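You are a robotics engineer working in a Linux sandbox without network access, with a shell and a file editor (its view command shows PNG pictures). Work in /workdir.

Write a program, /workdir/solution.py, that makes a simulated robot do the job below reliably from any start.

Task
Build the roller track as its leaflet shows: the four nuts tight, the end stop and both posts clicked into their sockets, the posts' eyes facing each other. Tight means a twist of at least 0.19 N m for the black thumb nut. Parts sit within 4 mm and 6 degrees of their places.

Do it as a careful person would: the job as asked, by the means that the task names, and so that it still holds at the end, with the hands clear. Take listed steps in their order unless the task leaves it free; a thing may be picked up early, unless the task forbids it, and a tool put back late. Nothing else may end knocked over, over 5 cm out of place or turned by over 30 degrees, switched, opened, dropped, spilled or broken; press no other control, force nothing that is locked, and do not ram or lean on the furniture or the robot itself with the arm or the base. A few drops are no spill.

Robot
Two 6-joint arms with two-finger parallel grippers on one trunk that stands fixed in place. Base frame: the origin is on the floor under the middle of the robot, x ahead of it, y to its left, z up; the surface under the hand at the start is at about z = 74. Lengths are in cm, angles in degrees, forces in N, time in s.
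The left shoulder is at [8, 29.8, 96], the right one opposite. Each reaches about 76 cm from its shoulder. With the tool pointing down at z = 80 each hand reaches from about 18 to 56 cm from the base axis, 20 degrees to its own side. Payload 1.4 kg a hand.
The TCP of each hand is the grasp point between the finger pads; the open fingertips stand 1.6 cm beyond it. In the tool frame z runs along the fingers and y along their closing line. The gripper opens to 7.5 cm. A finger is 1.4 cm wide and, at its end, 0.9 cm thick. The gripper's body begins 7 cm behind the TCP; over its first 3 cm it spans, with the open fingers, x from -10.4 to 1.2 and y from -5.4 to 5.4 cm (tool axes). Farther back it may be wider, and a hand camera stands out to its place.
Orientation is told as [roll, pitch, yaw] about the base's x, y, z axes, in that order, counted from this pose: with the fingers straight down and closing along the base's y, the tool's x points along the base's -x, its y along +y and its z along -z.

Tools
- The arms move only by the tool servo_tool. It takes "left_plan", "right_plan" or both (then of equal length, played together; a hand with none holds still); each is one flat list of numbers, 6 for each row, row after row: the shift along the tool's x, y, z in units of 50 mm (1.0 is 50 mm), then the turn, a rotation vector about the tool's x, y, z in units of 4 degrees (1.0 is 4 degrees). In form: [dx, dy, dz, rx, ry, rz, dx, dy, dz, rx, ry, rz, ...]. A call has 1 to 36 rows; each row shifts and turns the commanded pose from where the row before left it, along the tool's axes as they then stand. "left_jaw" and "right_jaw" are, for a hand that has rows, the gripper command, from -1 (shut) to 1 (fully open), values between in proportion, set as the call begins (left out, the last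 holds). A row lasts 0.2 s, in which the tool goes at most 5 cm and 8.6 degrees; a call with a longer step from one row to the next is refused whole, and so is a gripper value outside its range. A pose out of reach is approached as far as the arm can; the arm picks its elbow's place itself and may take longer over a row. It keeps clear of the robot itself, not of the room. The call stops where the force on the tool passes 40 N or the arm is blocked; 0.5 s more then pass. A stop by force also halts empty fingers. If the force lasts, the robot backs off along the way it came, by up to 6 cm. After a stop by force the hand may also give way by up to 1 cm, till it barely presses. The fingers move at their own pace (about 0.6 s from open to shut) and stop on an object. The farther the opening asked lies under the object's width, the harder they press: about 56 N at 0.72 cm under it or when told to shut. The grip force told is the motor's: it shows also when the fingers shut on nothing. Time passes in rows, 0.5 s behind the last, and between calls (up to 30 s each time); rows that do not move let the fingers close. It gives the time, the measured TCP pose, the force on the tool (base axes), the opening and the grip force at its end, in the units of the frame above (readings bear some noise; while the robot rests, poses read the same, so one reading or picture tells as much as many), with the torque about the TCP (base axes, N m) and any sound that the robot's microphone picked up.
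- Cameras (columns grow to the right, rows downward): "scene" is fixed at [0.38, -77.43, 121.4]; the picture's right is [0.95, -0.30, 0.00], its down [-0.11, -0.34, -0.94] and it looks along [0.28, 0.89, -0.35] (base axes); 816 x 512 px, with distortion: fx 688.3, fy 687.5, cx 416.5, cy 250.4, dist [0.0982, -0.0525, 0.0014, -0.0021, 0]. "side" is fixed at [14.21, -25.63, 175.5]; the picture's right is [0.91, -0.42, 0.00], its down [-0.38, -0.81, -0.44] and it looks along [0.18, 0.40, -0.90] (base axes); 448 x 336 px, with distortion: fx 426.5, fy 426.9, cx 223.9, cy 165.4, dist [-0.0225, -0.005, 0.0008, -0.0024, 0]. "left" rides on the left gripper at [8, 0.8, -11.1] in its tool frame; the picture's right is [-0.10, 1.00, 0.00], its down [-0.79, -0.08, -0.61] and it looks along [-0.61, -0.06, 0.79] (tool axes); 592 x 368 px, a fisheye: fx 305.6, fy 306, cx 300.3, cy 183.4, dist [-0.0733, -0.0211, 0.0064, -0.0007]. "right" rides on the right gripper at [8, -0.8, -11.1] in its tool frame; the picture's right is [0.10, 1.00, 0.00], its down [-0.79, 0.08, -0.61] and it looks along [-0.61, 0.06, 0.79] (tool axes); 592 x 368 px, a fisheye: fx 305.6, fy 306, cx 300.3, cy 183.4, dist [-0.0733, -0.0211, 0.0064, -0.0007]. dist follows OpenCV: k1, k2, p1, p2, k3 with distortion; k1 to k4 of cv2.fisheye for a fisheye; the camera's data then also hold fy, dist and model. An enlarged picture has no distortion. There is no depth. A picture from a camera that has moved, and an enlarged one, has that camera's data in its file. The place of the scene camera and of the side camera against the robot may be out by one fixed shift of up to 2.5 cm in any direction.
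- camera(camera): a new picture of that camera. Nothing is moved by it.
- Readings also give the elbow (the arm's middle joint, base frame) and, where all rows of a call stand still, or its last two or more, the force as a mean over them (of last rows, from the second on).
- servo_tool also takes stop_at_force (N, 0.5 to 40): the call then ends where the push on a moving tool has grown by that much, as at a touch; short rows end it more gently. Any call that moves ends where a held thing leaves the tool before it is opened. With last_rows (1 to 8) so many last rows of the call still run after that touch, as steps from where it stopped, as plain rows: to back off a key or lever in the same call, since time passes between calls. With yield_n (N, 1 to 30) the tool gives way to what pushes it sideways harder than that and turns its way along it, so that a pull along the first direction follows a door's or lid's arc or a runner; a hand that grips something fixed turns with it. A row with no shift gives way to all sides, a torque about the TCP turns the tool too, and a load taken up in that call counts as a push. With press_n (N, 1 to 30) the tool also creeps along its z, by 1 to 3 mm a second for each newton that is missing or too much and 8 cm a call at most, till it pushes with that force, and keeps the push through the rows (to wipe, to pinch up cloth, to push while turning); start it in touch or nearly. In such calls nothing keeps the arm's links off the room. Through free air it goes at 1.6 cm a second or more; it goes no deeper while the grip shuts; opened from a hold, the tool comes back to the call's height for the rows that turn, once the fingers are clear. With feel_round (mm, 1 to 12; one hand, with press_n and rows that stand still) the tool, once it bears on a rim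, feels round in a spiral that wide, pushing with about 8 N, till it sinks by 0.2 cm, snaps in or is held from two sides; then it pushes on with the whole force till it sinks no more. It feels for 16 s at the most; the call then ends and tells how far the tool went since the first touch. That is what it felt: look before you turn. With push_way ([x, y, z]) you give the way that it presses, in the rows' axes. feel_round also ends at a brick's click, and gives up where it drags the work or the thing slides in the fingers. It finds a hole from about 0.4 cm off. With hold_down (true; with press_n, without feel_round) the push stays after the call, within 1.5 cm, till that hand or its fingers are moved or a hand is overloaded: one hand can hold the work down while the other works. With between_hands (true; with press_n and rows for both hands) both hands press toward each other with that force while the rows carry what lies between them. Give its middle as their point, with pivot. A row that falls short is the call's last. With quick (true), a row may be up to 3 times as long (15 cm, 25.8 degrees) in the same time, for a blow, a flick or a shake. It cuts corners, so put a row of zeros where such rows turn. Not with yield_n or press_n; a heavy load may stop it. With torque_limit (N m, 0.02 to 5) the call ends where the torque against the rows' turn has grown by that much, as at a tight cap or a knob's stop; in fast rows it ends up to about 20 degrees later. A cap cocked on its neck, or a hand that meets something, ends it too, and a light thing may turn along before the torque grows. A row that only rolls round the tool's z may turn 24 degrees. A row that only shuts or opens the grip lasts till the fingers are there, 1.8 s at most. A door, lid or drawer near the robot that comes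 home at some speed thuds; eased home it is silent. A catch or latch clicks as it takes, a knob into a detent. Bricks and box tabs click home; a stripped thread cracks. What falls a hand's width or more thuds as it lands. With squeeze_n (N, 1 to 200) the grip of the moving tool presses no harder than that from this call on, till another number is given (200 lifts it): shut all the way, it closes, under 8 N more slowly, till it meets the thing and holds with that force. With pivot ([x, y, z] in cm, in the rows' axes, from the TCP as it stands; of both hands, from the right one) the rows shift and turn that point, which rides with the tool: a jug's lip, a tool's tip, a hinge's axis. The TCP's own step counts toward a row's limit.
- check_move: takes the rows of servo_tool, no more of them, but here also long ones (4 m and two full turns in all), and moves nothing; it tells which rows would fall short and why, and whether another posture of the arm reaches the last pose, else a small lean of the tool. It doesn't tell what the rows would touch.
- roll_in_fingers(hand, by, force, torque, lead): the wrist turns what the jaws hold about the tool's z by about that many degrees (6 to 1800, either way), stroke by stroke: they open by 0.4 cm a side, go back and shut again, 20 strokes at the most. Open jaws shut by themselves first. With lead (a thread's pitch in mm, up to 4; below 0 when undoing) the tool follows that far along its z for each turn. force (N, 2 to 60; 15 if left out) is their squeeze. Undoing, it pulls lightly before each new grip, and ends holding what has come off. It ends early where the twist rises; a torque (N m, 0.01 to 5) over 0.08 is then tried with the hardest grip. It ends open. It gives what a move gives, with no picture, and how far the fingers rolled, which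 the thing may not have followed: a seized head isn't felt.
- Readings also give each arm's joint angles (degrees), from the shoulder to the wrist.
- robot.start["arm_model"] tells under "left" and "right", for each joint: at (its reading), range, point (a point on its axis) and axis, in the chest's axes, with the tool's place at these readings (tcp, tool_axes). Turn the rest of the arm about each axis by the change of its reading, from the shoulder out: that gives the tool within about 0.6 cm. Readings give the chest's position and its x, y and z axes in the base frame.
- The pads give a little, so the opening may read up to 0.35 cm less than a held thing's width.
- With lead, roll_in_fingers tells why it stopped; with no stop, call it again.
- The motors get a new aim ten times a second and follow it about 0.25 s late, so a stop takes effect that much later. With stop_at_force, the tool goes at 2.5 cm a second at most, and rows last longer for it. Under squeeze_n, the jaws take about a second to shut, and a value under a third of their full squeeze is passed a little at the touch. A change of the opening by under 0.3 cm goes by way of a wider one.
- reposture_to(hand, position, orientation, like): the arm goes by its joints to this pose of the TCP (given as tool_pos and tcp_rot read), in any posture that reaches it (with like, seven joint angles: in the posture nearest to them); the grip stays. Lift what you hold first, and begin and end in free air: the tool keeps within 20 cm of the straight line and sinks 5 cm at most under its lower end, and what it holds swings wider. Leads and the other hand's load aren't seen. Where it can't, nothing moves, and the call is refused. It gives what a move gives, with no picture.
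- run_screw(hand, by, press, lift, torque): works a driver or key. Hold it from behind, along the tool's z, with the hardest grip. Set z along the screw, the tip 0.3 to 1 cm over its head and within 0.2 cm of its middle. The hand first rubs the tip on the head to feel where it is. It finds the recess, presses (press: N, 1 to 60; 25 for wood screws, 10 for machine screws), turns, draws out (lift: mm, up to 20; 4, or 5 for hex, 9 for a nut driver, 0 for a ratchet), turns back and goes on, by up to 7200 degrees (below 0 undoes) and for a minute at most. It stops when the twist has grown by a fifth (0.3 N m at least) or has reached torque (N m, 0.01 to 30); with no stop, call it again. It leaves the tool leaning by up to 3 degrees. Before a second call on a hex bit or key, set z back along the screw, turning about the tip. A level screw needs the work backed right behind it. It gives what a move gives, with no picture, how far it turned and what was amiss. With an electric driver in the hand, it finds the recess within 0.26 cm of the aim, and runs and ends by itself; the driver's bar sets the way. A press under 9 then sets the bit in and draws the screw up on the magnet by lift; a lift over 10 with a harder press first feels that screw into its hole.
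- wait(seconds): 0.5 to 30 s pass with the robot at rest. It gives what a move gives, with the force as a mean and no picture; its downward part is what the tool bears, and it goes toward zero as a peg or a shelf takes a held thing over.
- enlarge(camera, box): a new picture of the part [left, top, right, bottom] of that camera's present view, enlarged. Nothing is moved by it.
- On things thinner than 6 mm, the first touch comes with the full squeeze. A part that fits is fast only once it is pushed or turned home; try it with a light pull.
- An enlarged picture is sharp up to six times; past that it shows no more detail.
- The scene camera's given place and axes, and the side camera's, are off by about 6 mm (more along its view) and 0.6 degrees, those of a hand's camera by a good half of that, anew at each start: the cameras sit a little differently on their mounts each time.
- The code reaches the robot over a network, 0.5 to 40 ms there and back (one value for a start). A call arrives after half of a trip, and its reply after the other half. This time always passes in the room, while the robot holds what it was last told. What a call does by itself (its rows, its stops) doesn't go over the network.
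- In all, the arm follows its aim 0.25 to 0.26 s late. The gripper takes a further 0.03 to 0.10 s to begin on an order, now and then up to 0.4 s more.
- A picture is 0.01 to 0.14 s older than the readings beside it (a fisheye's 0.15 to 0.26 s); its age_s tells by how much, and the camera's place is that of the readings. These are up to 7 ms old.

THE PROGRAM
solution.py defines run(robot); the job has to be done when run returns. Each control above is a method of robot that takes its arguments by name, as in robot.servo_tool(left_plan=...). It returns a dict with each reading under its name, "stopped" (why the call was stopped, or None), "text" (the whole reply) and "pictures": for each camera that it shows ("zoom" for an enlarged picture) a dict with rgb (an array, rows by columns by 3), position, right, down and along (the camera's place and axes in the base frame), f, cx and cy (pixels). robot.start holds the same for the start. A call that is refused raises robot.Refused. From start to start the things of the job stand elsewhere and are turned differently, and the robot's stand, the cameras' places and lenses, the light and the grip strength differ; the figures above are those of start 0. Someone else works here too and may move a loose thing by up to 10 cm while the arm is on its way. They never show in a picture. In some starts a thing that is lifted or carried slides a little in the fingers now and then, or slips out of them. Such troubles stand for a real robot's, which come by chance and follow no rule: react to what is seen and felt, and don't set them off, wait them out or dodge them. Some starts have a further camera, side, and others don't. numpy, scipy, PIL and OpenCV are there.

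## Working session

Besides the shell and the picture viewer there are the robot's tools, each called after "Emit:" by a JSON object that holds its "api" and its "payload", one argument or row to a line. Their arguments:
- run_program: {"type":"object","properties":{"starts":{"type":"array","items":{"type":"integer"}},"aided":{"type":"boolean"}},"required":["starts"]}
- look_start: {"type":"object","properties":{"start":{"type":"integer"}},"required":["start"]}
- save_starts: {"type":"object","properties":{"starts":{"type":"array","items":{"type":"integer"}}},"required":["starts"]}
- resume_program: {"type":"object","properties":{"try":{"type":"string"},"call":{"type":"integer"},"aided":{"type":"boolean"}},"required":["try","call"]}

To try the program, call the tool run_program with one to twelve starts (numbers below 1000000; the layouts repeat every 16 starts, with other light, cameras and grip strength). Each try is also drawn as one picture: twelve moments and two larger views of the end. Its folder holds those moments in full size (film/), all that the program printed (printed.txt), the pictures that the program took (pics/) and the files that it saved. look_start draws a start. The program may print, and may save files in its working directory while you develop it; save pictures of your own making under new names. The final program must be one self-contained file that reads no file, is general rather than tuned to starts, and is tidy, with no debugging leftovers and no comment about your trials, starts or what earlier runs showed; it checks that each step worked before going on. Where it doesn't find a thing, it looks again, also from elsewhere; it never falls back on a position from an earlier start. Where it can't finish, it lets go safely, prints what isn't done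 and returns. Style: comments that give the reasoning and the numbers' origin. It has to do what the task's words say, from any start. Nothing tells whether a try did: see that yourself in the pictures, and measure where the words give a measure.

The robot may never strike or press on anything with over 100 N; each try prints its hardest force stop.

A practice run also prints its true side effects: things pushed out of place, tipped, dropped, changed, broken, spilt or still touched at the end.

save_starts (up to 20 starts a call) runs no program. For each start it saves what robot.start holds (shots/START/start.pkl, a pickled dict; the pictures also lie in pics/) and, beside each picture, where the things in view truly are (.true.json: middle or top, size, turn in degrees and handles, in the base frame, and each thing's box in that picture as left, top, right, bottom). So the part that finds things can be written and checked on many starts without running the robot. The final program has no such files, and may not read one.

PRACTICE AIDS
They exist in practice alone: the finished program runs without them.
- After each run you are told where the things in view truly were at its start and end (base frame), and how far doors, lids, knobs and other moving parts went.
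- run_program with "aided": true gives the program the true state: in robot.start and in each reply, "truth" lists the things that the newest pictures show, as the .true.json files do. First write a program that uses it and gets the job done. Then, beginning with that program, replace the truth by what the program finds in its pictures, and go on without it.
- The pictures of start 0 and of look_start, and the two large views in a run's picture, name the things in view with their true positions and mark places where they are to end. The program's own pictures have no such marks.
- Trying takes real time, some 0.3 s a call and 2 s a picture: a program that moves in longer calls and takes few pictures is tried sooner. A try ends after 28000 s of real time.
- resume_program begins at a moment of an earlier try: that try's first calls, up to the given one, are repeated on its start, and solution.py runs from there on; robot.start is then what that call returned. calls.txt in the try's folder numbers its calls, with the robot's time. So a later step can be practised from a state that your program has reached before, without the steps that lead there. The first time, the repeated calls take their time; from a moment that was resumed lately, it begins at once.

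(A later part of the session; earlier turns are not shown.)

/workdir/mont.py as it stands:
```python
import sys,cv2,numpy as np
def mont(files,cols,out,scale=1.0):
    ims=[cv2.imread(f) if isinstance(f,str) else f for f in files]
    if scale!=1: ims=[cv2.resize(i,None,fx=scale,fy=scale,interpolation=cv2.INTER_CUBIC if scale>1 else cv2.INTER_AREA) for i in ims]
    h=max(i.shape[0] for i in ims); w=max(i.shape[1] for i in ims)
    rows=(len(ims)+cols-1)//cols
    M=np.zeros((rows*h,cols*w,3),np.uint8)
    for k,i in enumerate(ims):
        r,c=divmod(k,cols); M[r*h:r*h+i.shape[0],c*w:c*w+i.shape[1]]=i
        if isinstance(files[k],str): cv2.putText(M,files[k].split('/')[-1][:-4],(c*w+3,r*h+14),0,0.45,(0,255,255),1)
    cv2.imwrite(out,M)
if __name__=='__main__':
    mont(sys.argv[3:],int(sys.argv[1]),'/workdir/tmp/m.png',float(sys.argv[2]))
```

View /workdir/tmp/m.png

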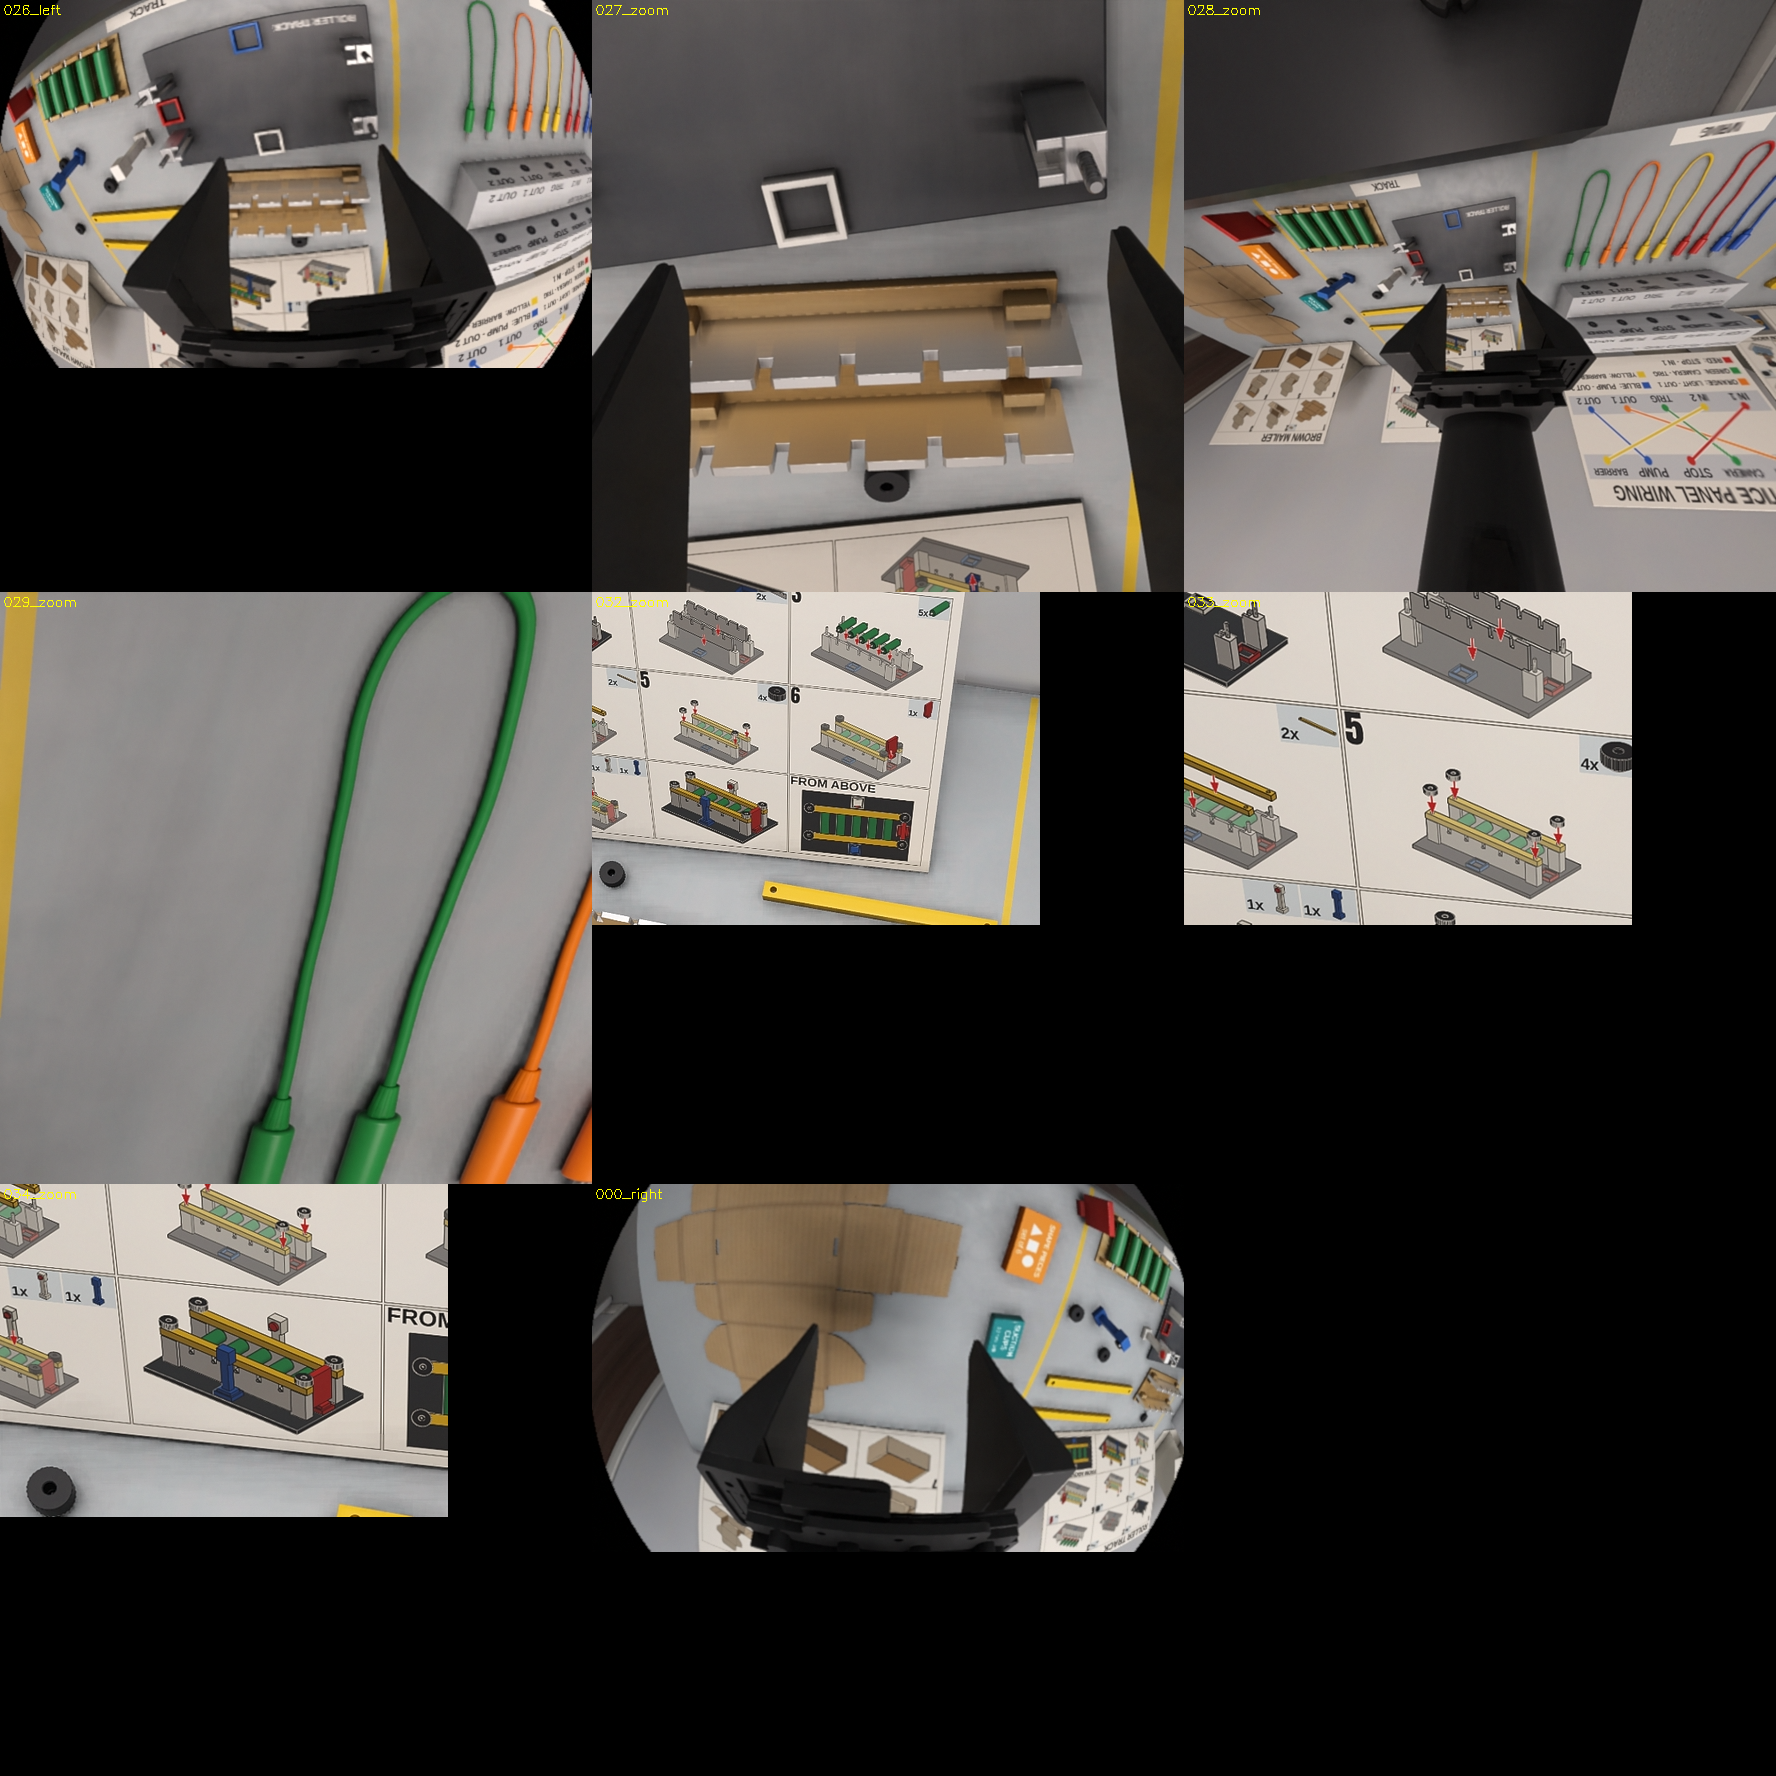

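View /workdir/runs/003_start8/film.png

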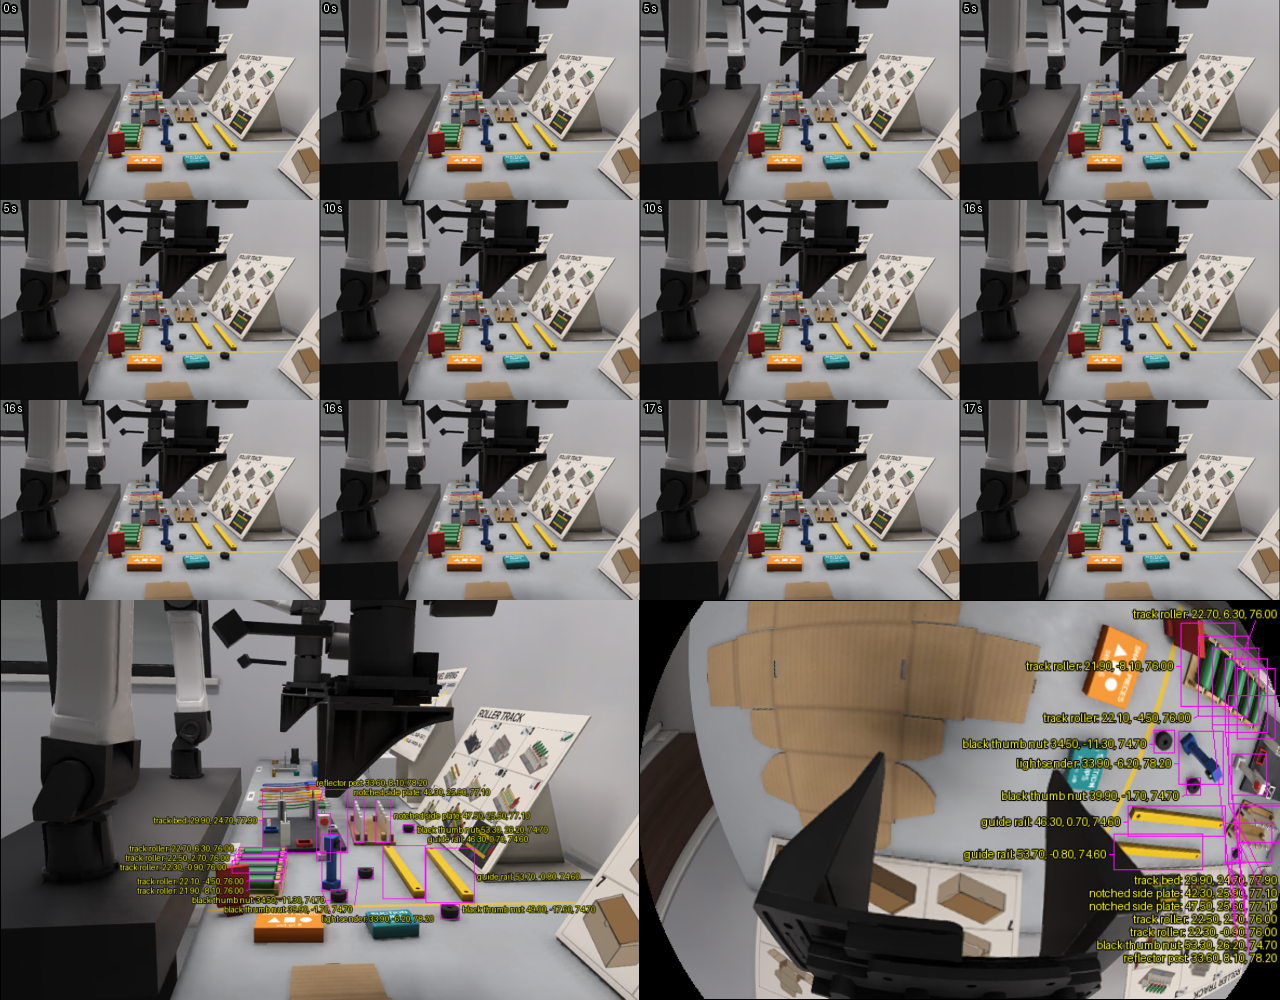

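```bash
mkdir -p /workdir/dev; cd /workdir/dev; cat > base.py <<'EOF'
import numpy as np, cv2, time, pickle
from scipy.spatial.transform import Rotation as Rot
DOWN=np.diag([-1.,1,-1])
def rv(v): return Rot.from_rotvec(np.asarray(v,float)).as_matrix()
def vr(R): return Rot.from_matrix(R).as_rotvec()
def Rz(a): return rv([0,0,np.radians(a)])
def Ry(a): return rv([0,np.radians(a),0])
def Rx(a): return rv([np.radians(a),0,0])
def T(R=np.eye(3),p=(0,0,0)):
    M=np.eye(4); M[:3,:3]=R; M[:3,3]=p; return M
def inv(M): return T(M[:3,:3].T,-M[:3,:3].T@M[:3,3])
def read_pose(r,h): return T(Rot.from_euler('xyz',r[h+'_tcp_rot'],degrees=True).as_matrix()@DOWN,r[h+'_tool_pos'])
def rpy(M): return Rot.from_matrix(M[:3,:3]@DOWN).as_euler('xyz',degrees=True)
def tool(p,yaw=0,pitch=0,roll=0): return T(Rz(yaw)@Ry(pitch)@Rx(roll)@DOWN,p)
def cam_pose(p):
    R=np.c_[p['right'],p['down'],p['along']]; u,_,v=np.linalg.svd(R); return T(u@v,p['position'])
def rows_between(A,B,step=3.0,turn=6.0):
    d=inv(A)@B; w=vr(d[:3,:3])
    n=int(max(1,np.ceil(np.linalg.norm(d[:3,3])/step),np.ceil(np.degrees(np.linalg.norm(w))/turn)))
    out=[];P=A
    for i in range(1,n+1):
        Q=A@T(rv(w*i/n),d[:3,3]*i/n); e=inv(P)@Q
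        out.append(list(e[:3,3]/5)+list(np.degrees(vr(e[:3,:3]))/4)); P=Q
    return out
class Dev:
    def __init__(s,robot):
        s.robot=robot; s.r=robot.start; s.cmd={h:read_pose(s.r,h) for h in('left','right')}; s.log=[]
        s.fish=robot.start['pictures'].get('left') or dict(f=305.6,fy=306,cx=300.3,cy=183.4,dist=[-0.0733,-0.0211,0.0064,-0.0007])
    def go(s,h,*Ts,settle=4,jaw=None,step=3.0,turn=6.0,**k):
        rows=[]
        for M in Ts: rows+=rows_between(s.cmd[h],M,step,turn); s.cmd[h]=M
        rows+=[[0]*6]*settle
        for i in range(0,len(rows),36):
            a={h+'_plan':[float(x) for r in rows[i:i+36] for x in r]}
            if jaw is not None: a[h+'_jaw']=jaw
            s.r=s.robot.servo_tool(**a,**k)
            if s.r['stopped']: print('STOP',s.r['stopped']); s.cmd[h]=read_pose(s.r,h); break
        return s.r
    def err(s,h):
        M=read_pose(s.r,h); C=s.cmd[h]
        return np.round(M[:3,3]-C[:3,3],2),np.round(np.degrees(vr(M[:3,:3]@C[:3,:3].T)),1)
    def px(s,u,v):
        c=s.fish; r=np.hypot(u,v)+1e-9; t=np.arctan(r); k=c['dist']
        td=t*(1+k[0]*t**2+k[1]*t**4+k[2]*t**6+k[3]*t**8)
        return c['cx']+c['f']*td*u/r,c['cy']+c['fy']*td*v/r
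    def zoom(s,h,u,v,half,tag=''):
        x0,y0=s.px(u-half,v); x1,y1=s.px(u+half,v)
        box=[x0,np.clip(min(y0,y1)-5,0,357),x1,np.clip(max(y0,y1)+5,11,368)]
        r=s.robot.enlarge(camera=h,box=[int(round(b)) for b in box]); p=r['pictures']['zoom']
        s.log.append(dict(tag=tag,hand=h,pic=p,r={k:v for k,v in s.r.items() if k!='pictures'},cmd=s.cmd[h].copy(),truth=r.get('truth')))
        return p
    def mount(s,h):
        y=0.8 if h=='left' else -0.8; g=np.sign(y)
        return cam_pose(dict(position=[8,y,-11.1],right=[-0.1*g,1,0],down=[-0.79,-0.08*g,-0.61],along=[-0.61,-0.06*g,0.79]))
    def look(s,h,P,rad,tag=''):
        C=read_pose(s.r,h)@s.mount(h); q=(inv(C)@np.r_[P,1])[:3]
        return s.zoom(h,q[0]/q[2],q[1]/q[2],rad/q[2],tag)
    def save(s,name='log.pkl'): pickle.dump(s.log,open(name,'wb'))
EOF
cd /workdir; cat > solution.py <<'EOF'
import sys; sys.path.insert(0,'/workdir/dev')
from base import *
def run(robot):
    d=Dev(robot); h='left'
    bed=np.array([29.9,24.7,76])
    poses=[tool([33,25,97]),tool([33,25,92]),tool([36,25,92],pitch=10),tool([30,30,94],45),tool([30,28,94],90),tool([30,30,90],90,10),tool([30,20,94],-45),tool([30,20,94],-90),tool([30,18,90],-90,10),
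           tool([30,25,100]),tool([42,25,100],0,15),tool([45,25,105],0,25),tool([28,10,97],-30),tool([28,38,97],30),tool([26,24,92],0,-15),tool([33,25,97],0,0,15),tool([33,25,97],0,0,-15),tool([33,25,97])]
    for i,M in enumerate(poses):
        t=time.time(); c=d.r['clock']; d.go(h,M,settle=6); print(i,'err',*d.err(h),d.r['left_joint angles'],d.r['left_ft_force'],'real %.1f sim %.1f'%(time.time()-t,d.r['clock']-c))
        d.look(h,bed,16,'bed')
    # small steps with reversals, to see the play
    M=poses[-1]
    for k,dv in enumerate([(1,0,0),(-1,0,0),(0,1,0),(0,-1,0),(0,0,1),(0,0,-1)]):
        d.go(h,T(p=dv)@M,settle=2); d.go(h,M,settle=6); print('rev',dv,*d.err(h)); d.look(h,bed,16,'rev')
    for a in (5,-5):
        d.go(h,M@T(Rz(a)),settle=2); d.go(h,M,settle=6); print('rev yaw',a,*d.err(h)); d.look(h,bed,16,'rev')
    d.save()
EOF
```

```text
(no output)
```

Emit:
{"api": "run_program", "payload": {
  "starts": [8],
  "aided": true
}}

```text
start 8: the program ran to its end; ended at 72 s after 60 calls; force stops 0; side effects: none; picture: runs/004_start8/film.png
truly, at the start (base frame, cm): track bed middle [29.9, 24.7, 77.9], turned -88.0 degrees; notched side plate middle [42.3, 25.9, 77.1], turned -93.0 degrees; guide rail middle [46.3, 0.7, 74.6], turned -89.0 degrees; notched side plate middle [47.5, 25.6, 77.1], turned -93.0 degrees; guide rail middle [53.7, -0.8, 74.6], turned -92.0 degrees; track roller middle [22.7, 6.3, 76.0], turned -93.0 degrees; track roller middle [22.5, 2.7, 76.0], turned -93.0 degrees; track roller middle [22.3, -0.9, 76.0], turned -93.0 degrees; track roller middle [22.1, -4.5, 76.0], turned -93.0 degrees; track roller middle [21.9, -8.1, 76.0], turned -93.0 degrees; black thumb nut middle [34.5, -11.3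, 74.7], turned 138.0 degrees; black thumb nut middle [49.0, -17.6, 74.7], turned -68.0 degrees; black thumb nut middle [53.3, 26.2, 74.7], turned 145.0 degrees; black thumb nut middle [39.9, -1.7, 74.7], turned -27.0 degrees; light sender middle [33.9, -6.2, 78.2], turned -126.0 degrees; reflector post middle [33.6, 8.1, 78.2], turned 8.0 degrees
truly, at the end (base frame, cm): track bed middle [29.9, 24.7, 77.9], turned -88.0 degrees; notched side plate middle [42.3, 25.9, 77.1], turned -93.0 degrees; guide rail middle [46.3, 0.7, 74.6], turned -89.0 degrees; notched side plate middle [47.5, 25.6, 77.1], turned -93.0 degrees; guide rail middle [53.7, -0.8, 74.6], turned -92.0 degrees; track roller middle [22.7, 6.3, 76.0], turned -93.0 degrees; track roller middle [22.5, 2.7, 76.0], turned -93.0 degrees; track roller middle [22.3, -0.9, 76.0], turned -93.0 degrees; track roller middle [22.1, -4.5, 76.0], turned -93.0 degrees; track roller middle [21.9, -8.1, 76.0], turned -93.0 degrees; black thumb nut middle [34.5, -11.3, 74.7], turned 138.0 degrees; black thumb nut middle [49.0, -17.6, 74.7], turned -68.0 degrees; black thumb nut middle [53.3, 26.2, 74.7], turned 145.0 degrees; black thumb nut middle [39.9, -1.7, 74.7], turned -27.0 degrees; light sender middle [33.9, -6.2, 78.2], turned -126.0 degrees; reflector post middle [33.6, 8.1, 78.2], turned 8.0 degrees
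im 2.4
1 err [-0.09  0.16  0.06] [ 0.2  0.1 -0.4] [8.9, 11.3, 0.0, 105.7, 63.1, 90.2, 8.5] [-0.1, 0.0, 1.0] real 1.3 sim 2.1
2 err [ 0.16  0.08 -0.1 ] [ 0.7 -0.6  0.4] [7.7, 27.0, 0.0, 87.4, 75.1, 89.3, 8.1] [-1.8, 0.7, -0.6] real 1.9 sim 2.2
3 err [-0.13 -0.11 -0.01] [-0.4  0.4 -0.5] [-6.5, 1.1, 0.0, 112.7, 66.6, 89.7, 38.0] [1.4, 0.7, 0.0] real 2.6 sim 3.3
4 err [-0.12 -0.16 -0.06] [-0.1  0.2 -0.7] [-5.4, -5.9, 0.0, 119.5, 66.6, 89.9, 83.9] [1.2, 0.4, 0.1] real 2.7 sim 3.3
5 err [0.   0.14 0.11] [0.5 0.  0.5] [-16.7, -0.3, 0.0, 125.5, 57.5, 80.9, 73.5] [-0.1, 0.3, 1.7] real 1.4 sim 2.2
6 err [ 0.   -0.19 -0.11] [-0.2  0.1  0.7] [25.9, 7.2, 0.0, 106.3, 66.5, 89.8, -18.3] [0.7, -0.1, -0.8] real 4.4 sim 6.3
7 err [-0.14 -0.07 -0.04] [-0.1  0.3  0.8] [31.1, 2.6, 0.0, 111.1, 66.4, 89.8, -58.1] [1.8, -1.2, -0.1] real 2.0 sim 3.4
8 err [-0.22 -0.18  0.02] [-0.3  0.7 -0.6] [38.9, 12.9, 0.0, 111.0, 62.6, 97.1, -51.3] [-0.8, 0.4, 0.4] real 1.6 sim 2.1
9 err [ 0.17  0.14 -0.08] [ 0.5 -0.2 -0.7] [10.1, 3.9, 0.0, 96.2, 79.8, 90.5, 9.4] [0.2, 0.1, -2.1] real 3.5 sim 4.9
10 err [-6.43 -0.04 -0.34] [  0.3 -11.1   0.6] [8.2, 19.6, 0.0, 78.6, 85.7, 89.5, 8.8] [-1.3, 0.1, -1.9] real 0.8 sim 1.0
11 err [-9.29 -0.05 -5.34] [  0.2 -21.2   0.5] [8.1, 19.8, 0.0, 78.3, 85.7, 89.6, 8.6] [-2.7, 0.7, 0.1] real 0.6 sim 0.7
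12 err [ -6.74   0.12 -10.37] [ -0.1 -18.8  -0.4] [58.6, 0.3, 0.0, 130.7, 38.9, 105.8, 26.7] [0.8, -0.7, 0.6] real 2.7 sim 3.6
13 err [ -6.65 -17.31 -10.34] [  6.6 -18.1 -36.2] [35.4, -22.3, 0.0, 148.2, 38.9, 101.3, 27.3] [0.2, -1.0, 0.6] real 1.3 sim 1.5
14 err [-7.11 -5.96 -7.5 ] [  3.4  -6.8 -15.9] [49.8, -21.5, 0.0, 153.4, 32.4, 105.2, 31.2] [0.6, 0.1, 0.5] real 0.8 sim 1.0
15 err [-7.56 -8.28 -6.54] [  2.5  -7.9 -15.2] [43.2, 4.8, 0.0, 118.0, 59.4, 109.8, 29.3] [-1.2, 1.3, 0.2] real 2.0 sim 2.5
16 err [-7.54 -7.95 -6.56] [  3.7  -7.6 -14.4] [25.3, -4.9, 0.0, 126.6, 49.4, 81.1, 10.7] [1.2, -0.1, 0.4] real 2.2 sim 2.8
17 err [-7.49 -8.19 -6.63] [  2.7  -8.2 -15.6] [34.9, -2.0, 0.0, 123.3, 52.6, 96.1, 18.9] [-1.2, 1.2, -0.9] real 1.8 sim 2.3
rev (1, 0, 0) [-7.39 -8.19 -6.67] [  2.9  -7.8 -15.5]
rev (-1, 0, 0) [-7.45 -8.25 -6.59] [  2.7  -8.1 -15.2]
rev (0, 1, 0) [-7.37 -8.2  -6.53] [  2.8  -8.2 -15.6]
rev (0, -1, 0) [-7.36 -8.39 -6.55] [  2.9  -8.2 -14.6]
rev (0, 0, 1) [-7.63 -8.12 -6.4 ] [  3.   -7.8 -14.6]
rev (0, 0, -1) [-7.43 -8.2  -6.74] [  3.   -8.1 -14.7]
rev yaw 5 [-7.36 -8.26 -6.61] [  3.   -8.  -15.7]
rev yaw -5 [-7.5  -8.21 -6.61] [  3.   -8.  -14.2]
```

```bash
cd /workdir; d=$(ls -d runs/* | tail -1); cat $d/printed.txt; python3 mont.py 5 0.6 $(ls $d/pics/*zoom.png | head -20)
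```

```text
0 err [0.14 0.11 0.07] [ 0.1 -0.4 -0.5] [8.9, 9.9, 0.0, 95.8, 73.8, 90.2, 8.5] [-1.5, 0.2, -0.6] real 1.9 sim 2.4
1 err [-0.09  0.16  0.06] [ 0.2  0.1 -0.4] [8.9, 11.3, 0.0, 105.7, 63.1, 90.2, 8.5] [-0.1, 0.0, 1.0] real 1.3 sim 2.1
2 err [ 0.16  0.08 -0.1 ] [ 0.7 -0.6  0.4] [7.7, 27.0, 0.0, 87.4, 75.1, 89.3, 8.1] [-1.8, 0.7, -0.6] real 1.9 sim 2.2
3 err [-0.13 -0.11 -0.01] [-0.4  0.4 -0.5] [-6.5, 1.1, 0.0, 112.7, 66.6, 89.7, 38.0] [1.4, 0.7, 0.0] real 2.6 sim 3.3
4 err [-0.12 -0.16 -0.06] [-0.1  0.2 -0.7] [-5.4, -5.9, 0.0, 119.5, 66.6, 89.9, 83.9] [1.2, 0.4, 0.1] real 2.7 sim 3.3
5 err [0.   0.14 0.11] [0.5 0.  0.5] [-16.7, -0.3, 0.0, 125.5, 57.5, 80.9, 73.5] [-0.1, 0.3, 1.7] real 1.4 sim 2.2
6 err [ 0.   -0.19 -0.11] [-0.2  0.1  0.7] [25.9, 7.2, 0.0, 106.3, 66.5, 89.8, -18.3] [0.7, -0.1, -0.8] real 4.4 sim 6.3
7 err [-0.14 -0.07 -0.04] [-0.1  0.3  0.8] [31.1, 2.6, 0.0, 111.1, 66.4, 89.8, -58.1] [1.8, -1.2, -0.1] real 2.0 sim 3.4
8 err [-0.22 -0.18  0.02] [-0.3  0.7 -0.6] [38.9, 12.9, 0.0, 111.0, 62.6, 97.1, -51.3] [-0.8, 0.4, 0.4] real 1.6 sim 2.1
9 err [ 0.17  0.14 -0.08] [ 0.5 -0.2 -0.7] [10.1, 3.9, 0.0, 96.2, 79.8, 90.5, 9.4] [0.2, 0.1, -2.1] real 3.5 sim 4.9
10 err [-6.43 -0.04 -0.34] [  0.3 -11.1   0.6] [8.2, 19.6, 0.0, 78.6, 85.7, 89.5, 8.8] [-1.3, 0.1, -1.9] real 0.8 sim 1.0
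11 err [-9.29 -0.05 -5.34] [  0.2 -21.2   0.5] [8.1, 19.8, 0.0, 78.3, 85.7, 89.6, 8.6] [-2.7, 0.7, 0.1] real 0.6 sim 0.7
12 err [ -6.74   0.12 -10.37] [ -0.1 -18.8  -0.4] [58.6, 0.3, 0.0, 130.7, 38.9, 105.8, 26.7] [0.8, -0.7, 0.6] real 2.7 sim 3.6
13 err [ -6.65 -17.31 -10.34] [  6.6 -18.1 -36.2] [35.4, -22.3, 0.0, 148.2, 38.9, 101.3, 27.3] [0.2, -1.0, 0.6] real 1.3 sim 1.5
14 err [-7.11 -5.96 -7.5 ] [  3.4  -6.8 -15.9] [49.8, -21.5, 0.0, 153.4, 32.4, 105.2, 31.2] [0.6, 0.1, 0.5] real 0.8 sim 1.0
15 err [-7.56 -8.28 -6.54] [  2.5  -7.9 -15.2] [43.2, 4.8, 0.0, 118.0, 59.4, 109.8, 29.3] [-1.2, 1.3, 0.2] real 2.0 sim 2.5
16 err [-7.54 -7.95 -6.56] [  3.7  -7.6 -14.4] [25.3, -4.9, 0.0, 126.6, 49.4, 81.1, 10.7] [1.2, -0.1, 0.4] real 2.2 sim 2.8
17 err [-7.49 -8.19 -6.63] [  2.7  -8.2 -15.6] [34.9, -2.0, 0.0, 123.3, 52.6, 96.1, 18.9] [-1.2, 1.2, -0.9] real 1.8 sim 2.3
rev (1, 0, 0) [-7.39 -8.19 -6.67] [  2.9  -7.8 -15.5]
rev (-1, 0, 0) [-7.45 -8.25 -6.59] [  2.7  -8.1 -15.2]
rev (0, 1, 0) [-7.37 -8.2  -6.53] [  2.8  -8.2 -15.6]
rev (0, -1, 0) [-7.36 -8.39 -6.55] [  2.9  -8.2 -14.6]
rev (0, 0, 1) [-7.63 -8.12 -6.4 ] [  3.   -7.8 -14.6]
rev (0, 0, -1) [-7.43 -8.2  -6.74] [  3.   -8.1 -14.7]
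rev yaw 5 [-7.36 -8.26 -6.61] [  3.   -8.  -15.7]
rev yaw -5 [-7.5  -8.21 -6.61] [  3.   -8.  -14.2]
```

View /workdir/tmp/m.png

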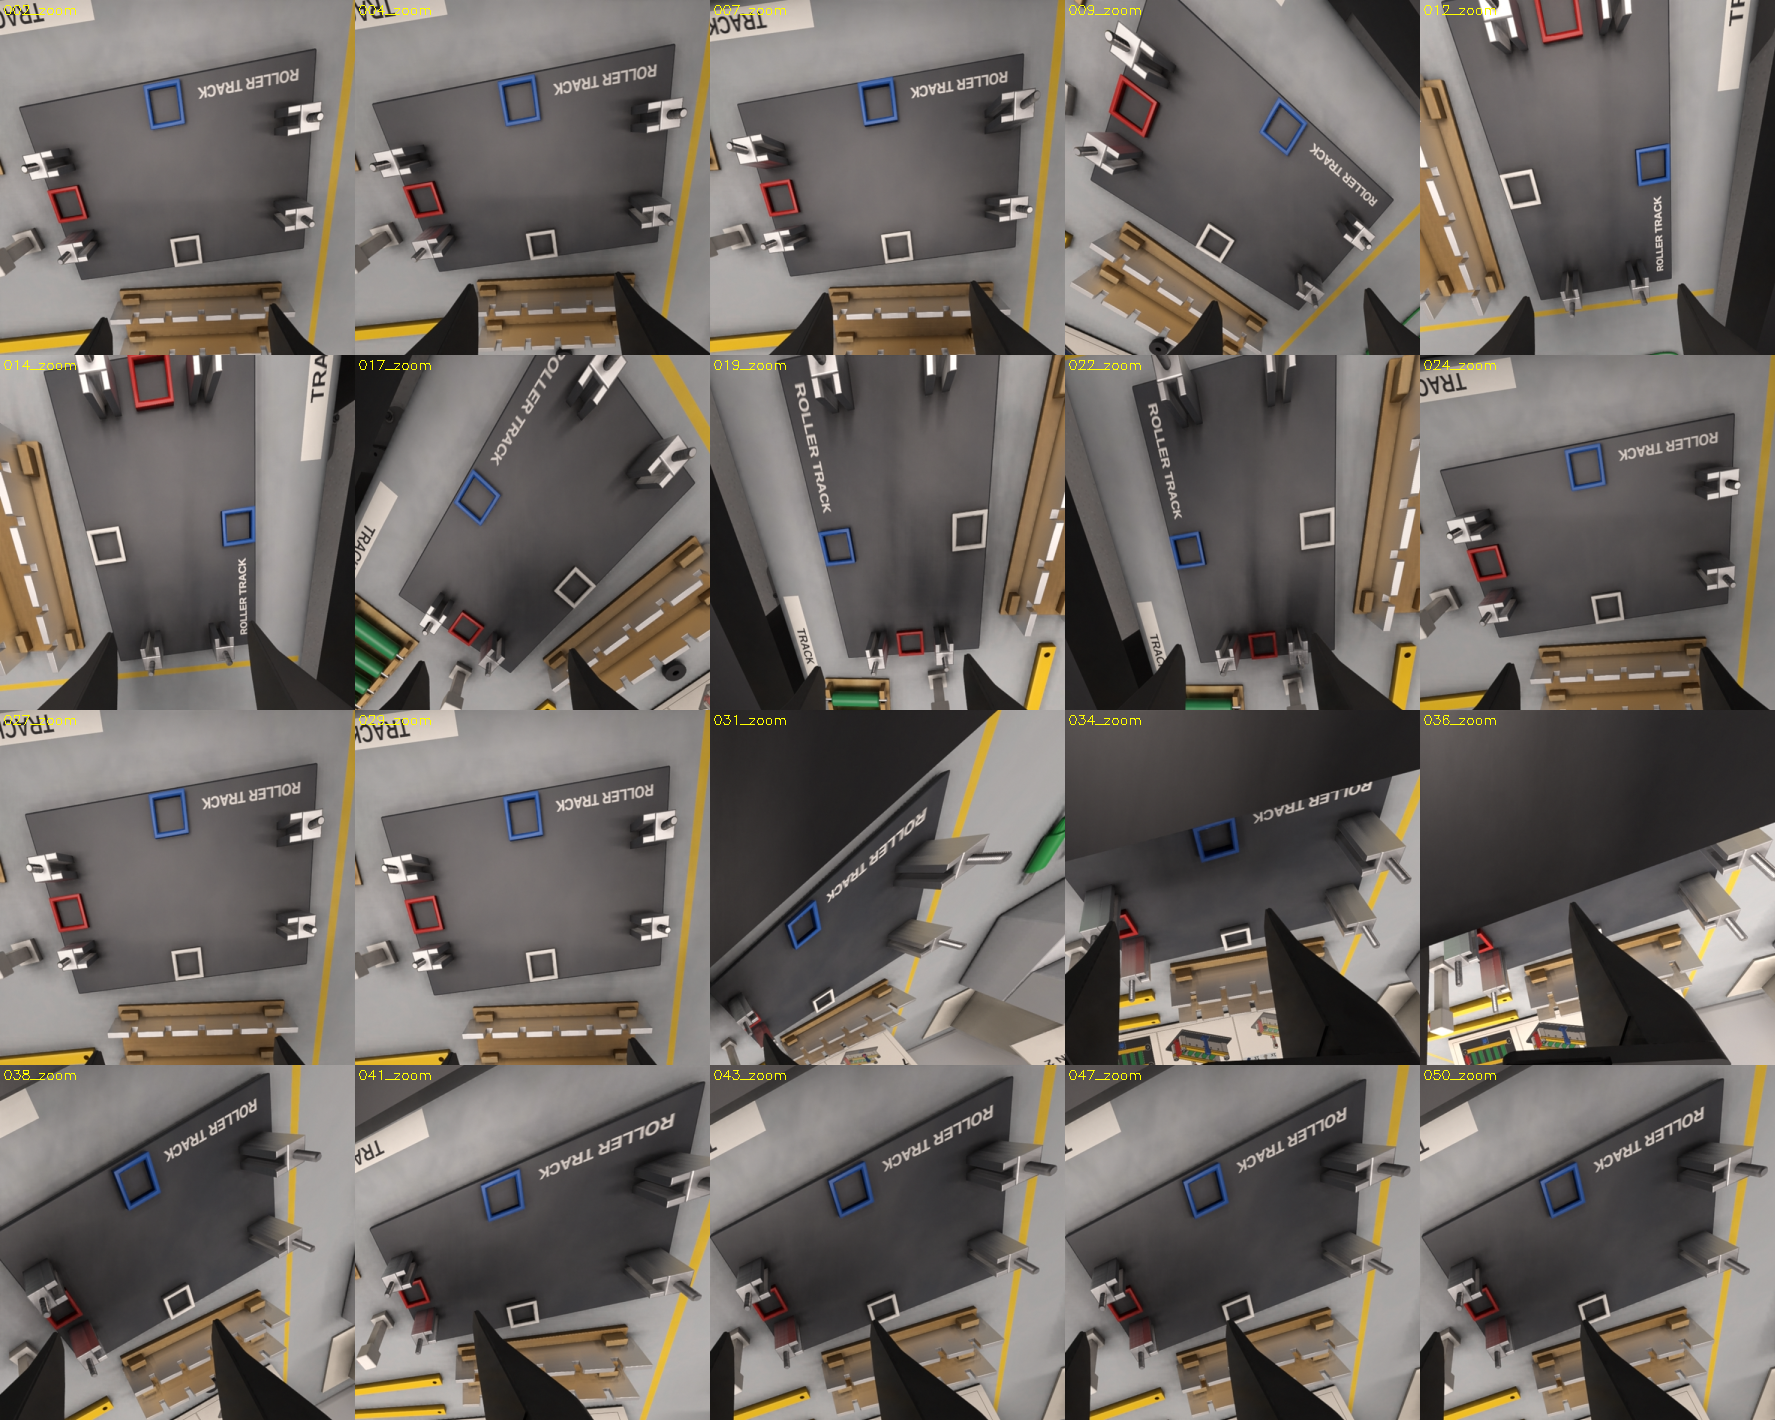

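```bash
cd /workdir/dev; cat > kin0.py <<'EOF'
from base import *
for s in (0,3,8,13):
  st=pickle.load(open(f'/workdir/shots/{s}/start.pkl','rb'))
  for h in ('left','right'):
    m=st['arm_model'][h]
    q0=np.array([0,0,0,90,90,90,0.])
    M=np.eye(4); pts=[];ax=[]
    for i in range(7):
        p=np.array(m['point'][i]);a=np.array(m['axis'][i])
        pts.append((M@np.r_[p,1])[:3]); ax.append(M[:3,:3]@a)
        R=rv(a*np.radians(q0[i]-m['at'][i])); M=M@T(R,p-R@p)
    Tt=M@T(np.array(m['tool_axes']).T,m['tcp'])
    if s in(0,13): print(h,np.round(pts,2).tolist(),np.round(ax,3).tolist(),np.round(Tt,3).tolist(),sep='\n')
EOF
python3 kin0.py
```

```text
left
[[6.0, 30.0, -4.09], [8.0, 30.0, 0.0], [8.0, 30.0, 0.0], [8.0, 30.0, 26.4], [32.5, 30.0, 32.39], [36.45, 30.0, 24.99], [32.5, 30.0, 21.47]]
[[0.0, 0.0, -1.0], [0.0, 1.0, 0.0], [0.0, 0.0, 0.0], [0.0, 1.0, -0.0], [0.0, 1.0, -0.0], [1.0, -0.0, -0.0], [0.0, -0.0, 1.0]]
[[-1.0, 0.0, -0.0, 28.103], [-0.0, 1.0, 0.0, 29.997], [0.0, -0.0, -1.0, 8.367], [0.0, 0.0, 0.0, 1.0]]
right
[[6.0, -30.0, -4.09], [8.0, -29.99, 0.0], [8.0, -29.99, 0.0], [8.0, -29.99, 26.4], [32.5, -30.0, 32.4], [36.45, -30.0, 25.0], [32.5, -30.0, 21.47]]
[[0.0, 0.0, 1.0], [-0.0, 1.0, 0.0], [0.0, 0.0, 0.0], [-0.0, 1.0, 0.0], [-0.0, 1.0, 0.0], [-1.0, -0.0, -0.0], [0.0, 0.0, -1.0]]
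[[-1.0, -0.0, 0.0, 28.105], [0.0, 1.0, 0.0, -30.002], [-0.0, 0.0, -1.0, 8.372], [0.0, 0.0, 0.0, 1.0]]
left
[[6.0, 30.0, -4.09], [8.0, 30.0, 0.0], [8.0, 30.0, -0.0], [8.0, 30.0, 26.4], [32.5, 30.0, 32.4], [36.45, 30.0, 24.99], [32.5, 30.0, 21.47]]
[[0.0, 0.0, -1.0], [0.0, 1.0, 0.0], [0.0, 0.0, 0.0], [0.0, 1.0, 0.0], [0.0, 1.0, -0.0], [1.0, -0.0, -0.0], [0.0, -0.0, 1.0]]
[[-1.0, 0.0, -0.0, 28.092], [0.0, 1.0, 0.0, 29.995], [0.0, 0.0, -1.0, 8.365], [0.0, 0.0, 0.0, 1.0]]
right
[[6.0, -30.0, -4.09], [8.0, -30.0, -0.0], [8.0, -30.0, -0.0], [8.0, -30.0, 26.4], [32.49, -30.0, 32.4], [36.44, -30.0, 25.0], [32.5, -30.0, 21.47]]
[[0.0, 0.0, 1.0], [-0.0, 1.0, 0.0], [0.0, 0.0, 0.0], [-0.0, 1.0, -0.0], [-0.0, 1.0, 0.0], [-1.0, 0.0, 0.0], [-0.0, 0.0, -1.0]]
[[-1.0, -0.0, -0.0, 28.097], [-0.0, 1.0, 0.0, -29.997], [-0.0, 0.0, -1.0, 8.37], [0.0, 0.0, 0.0, 1.0]]
```

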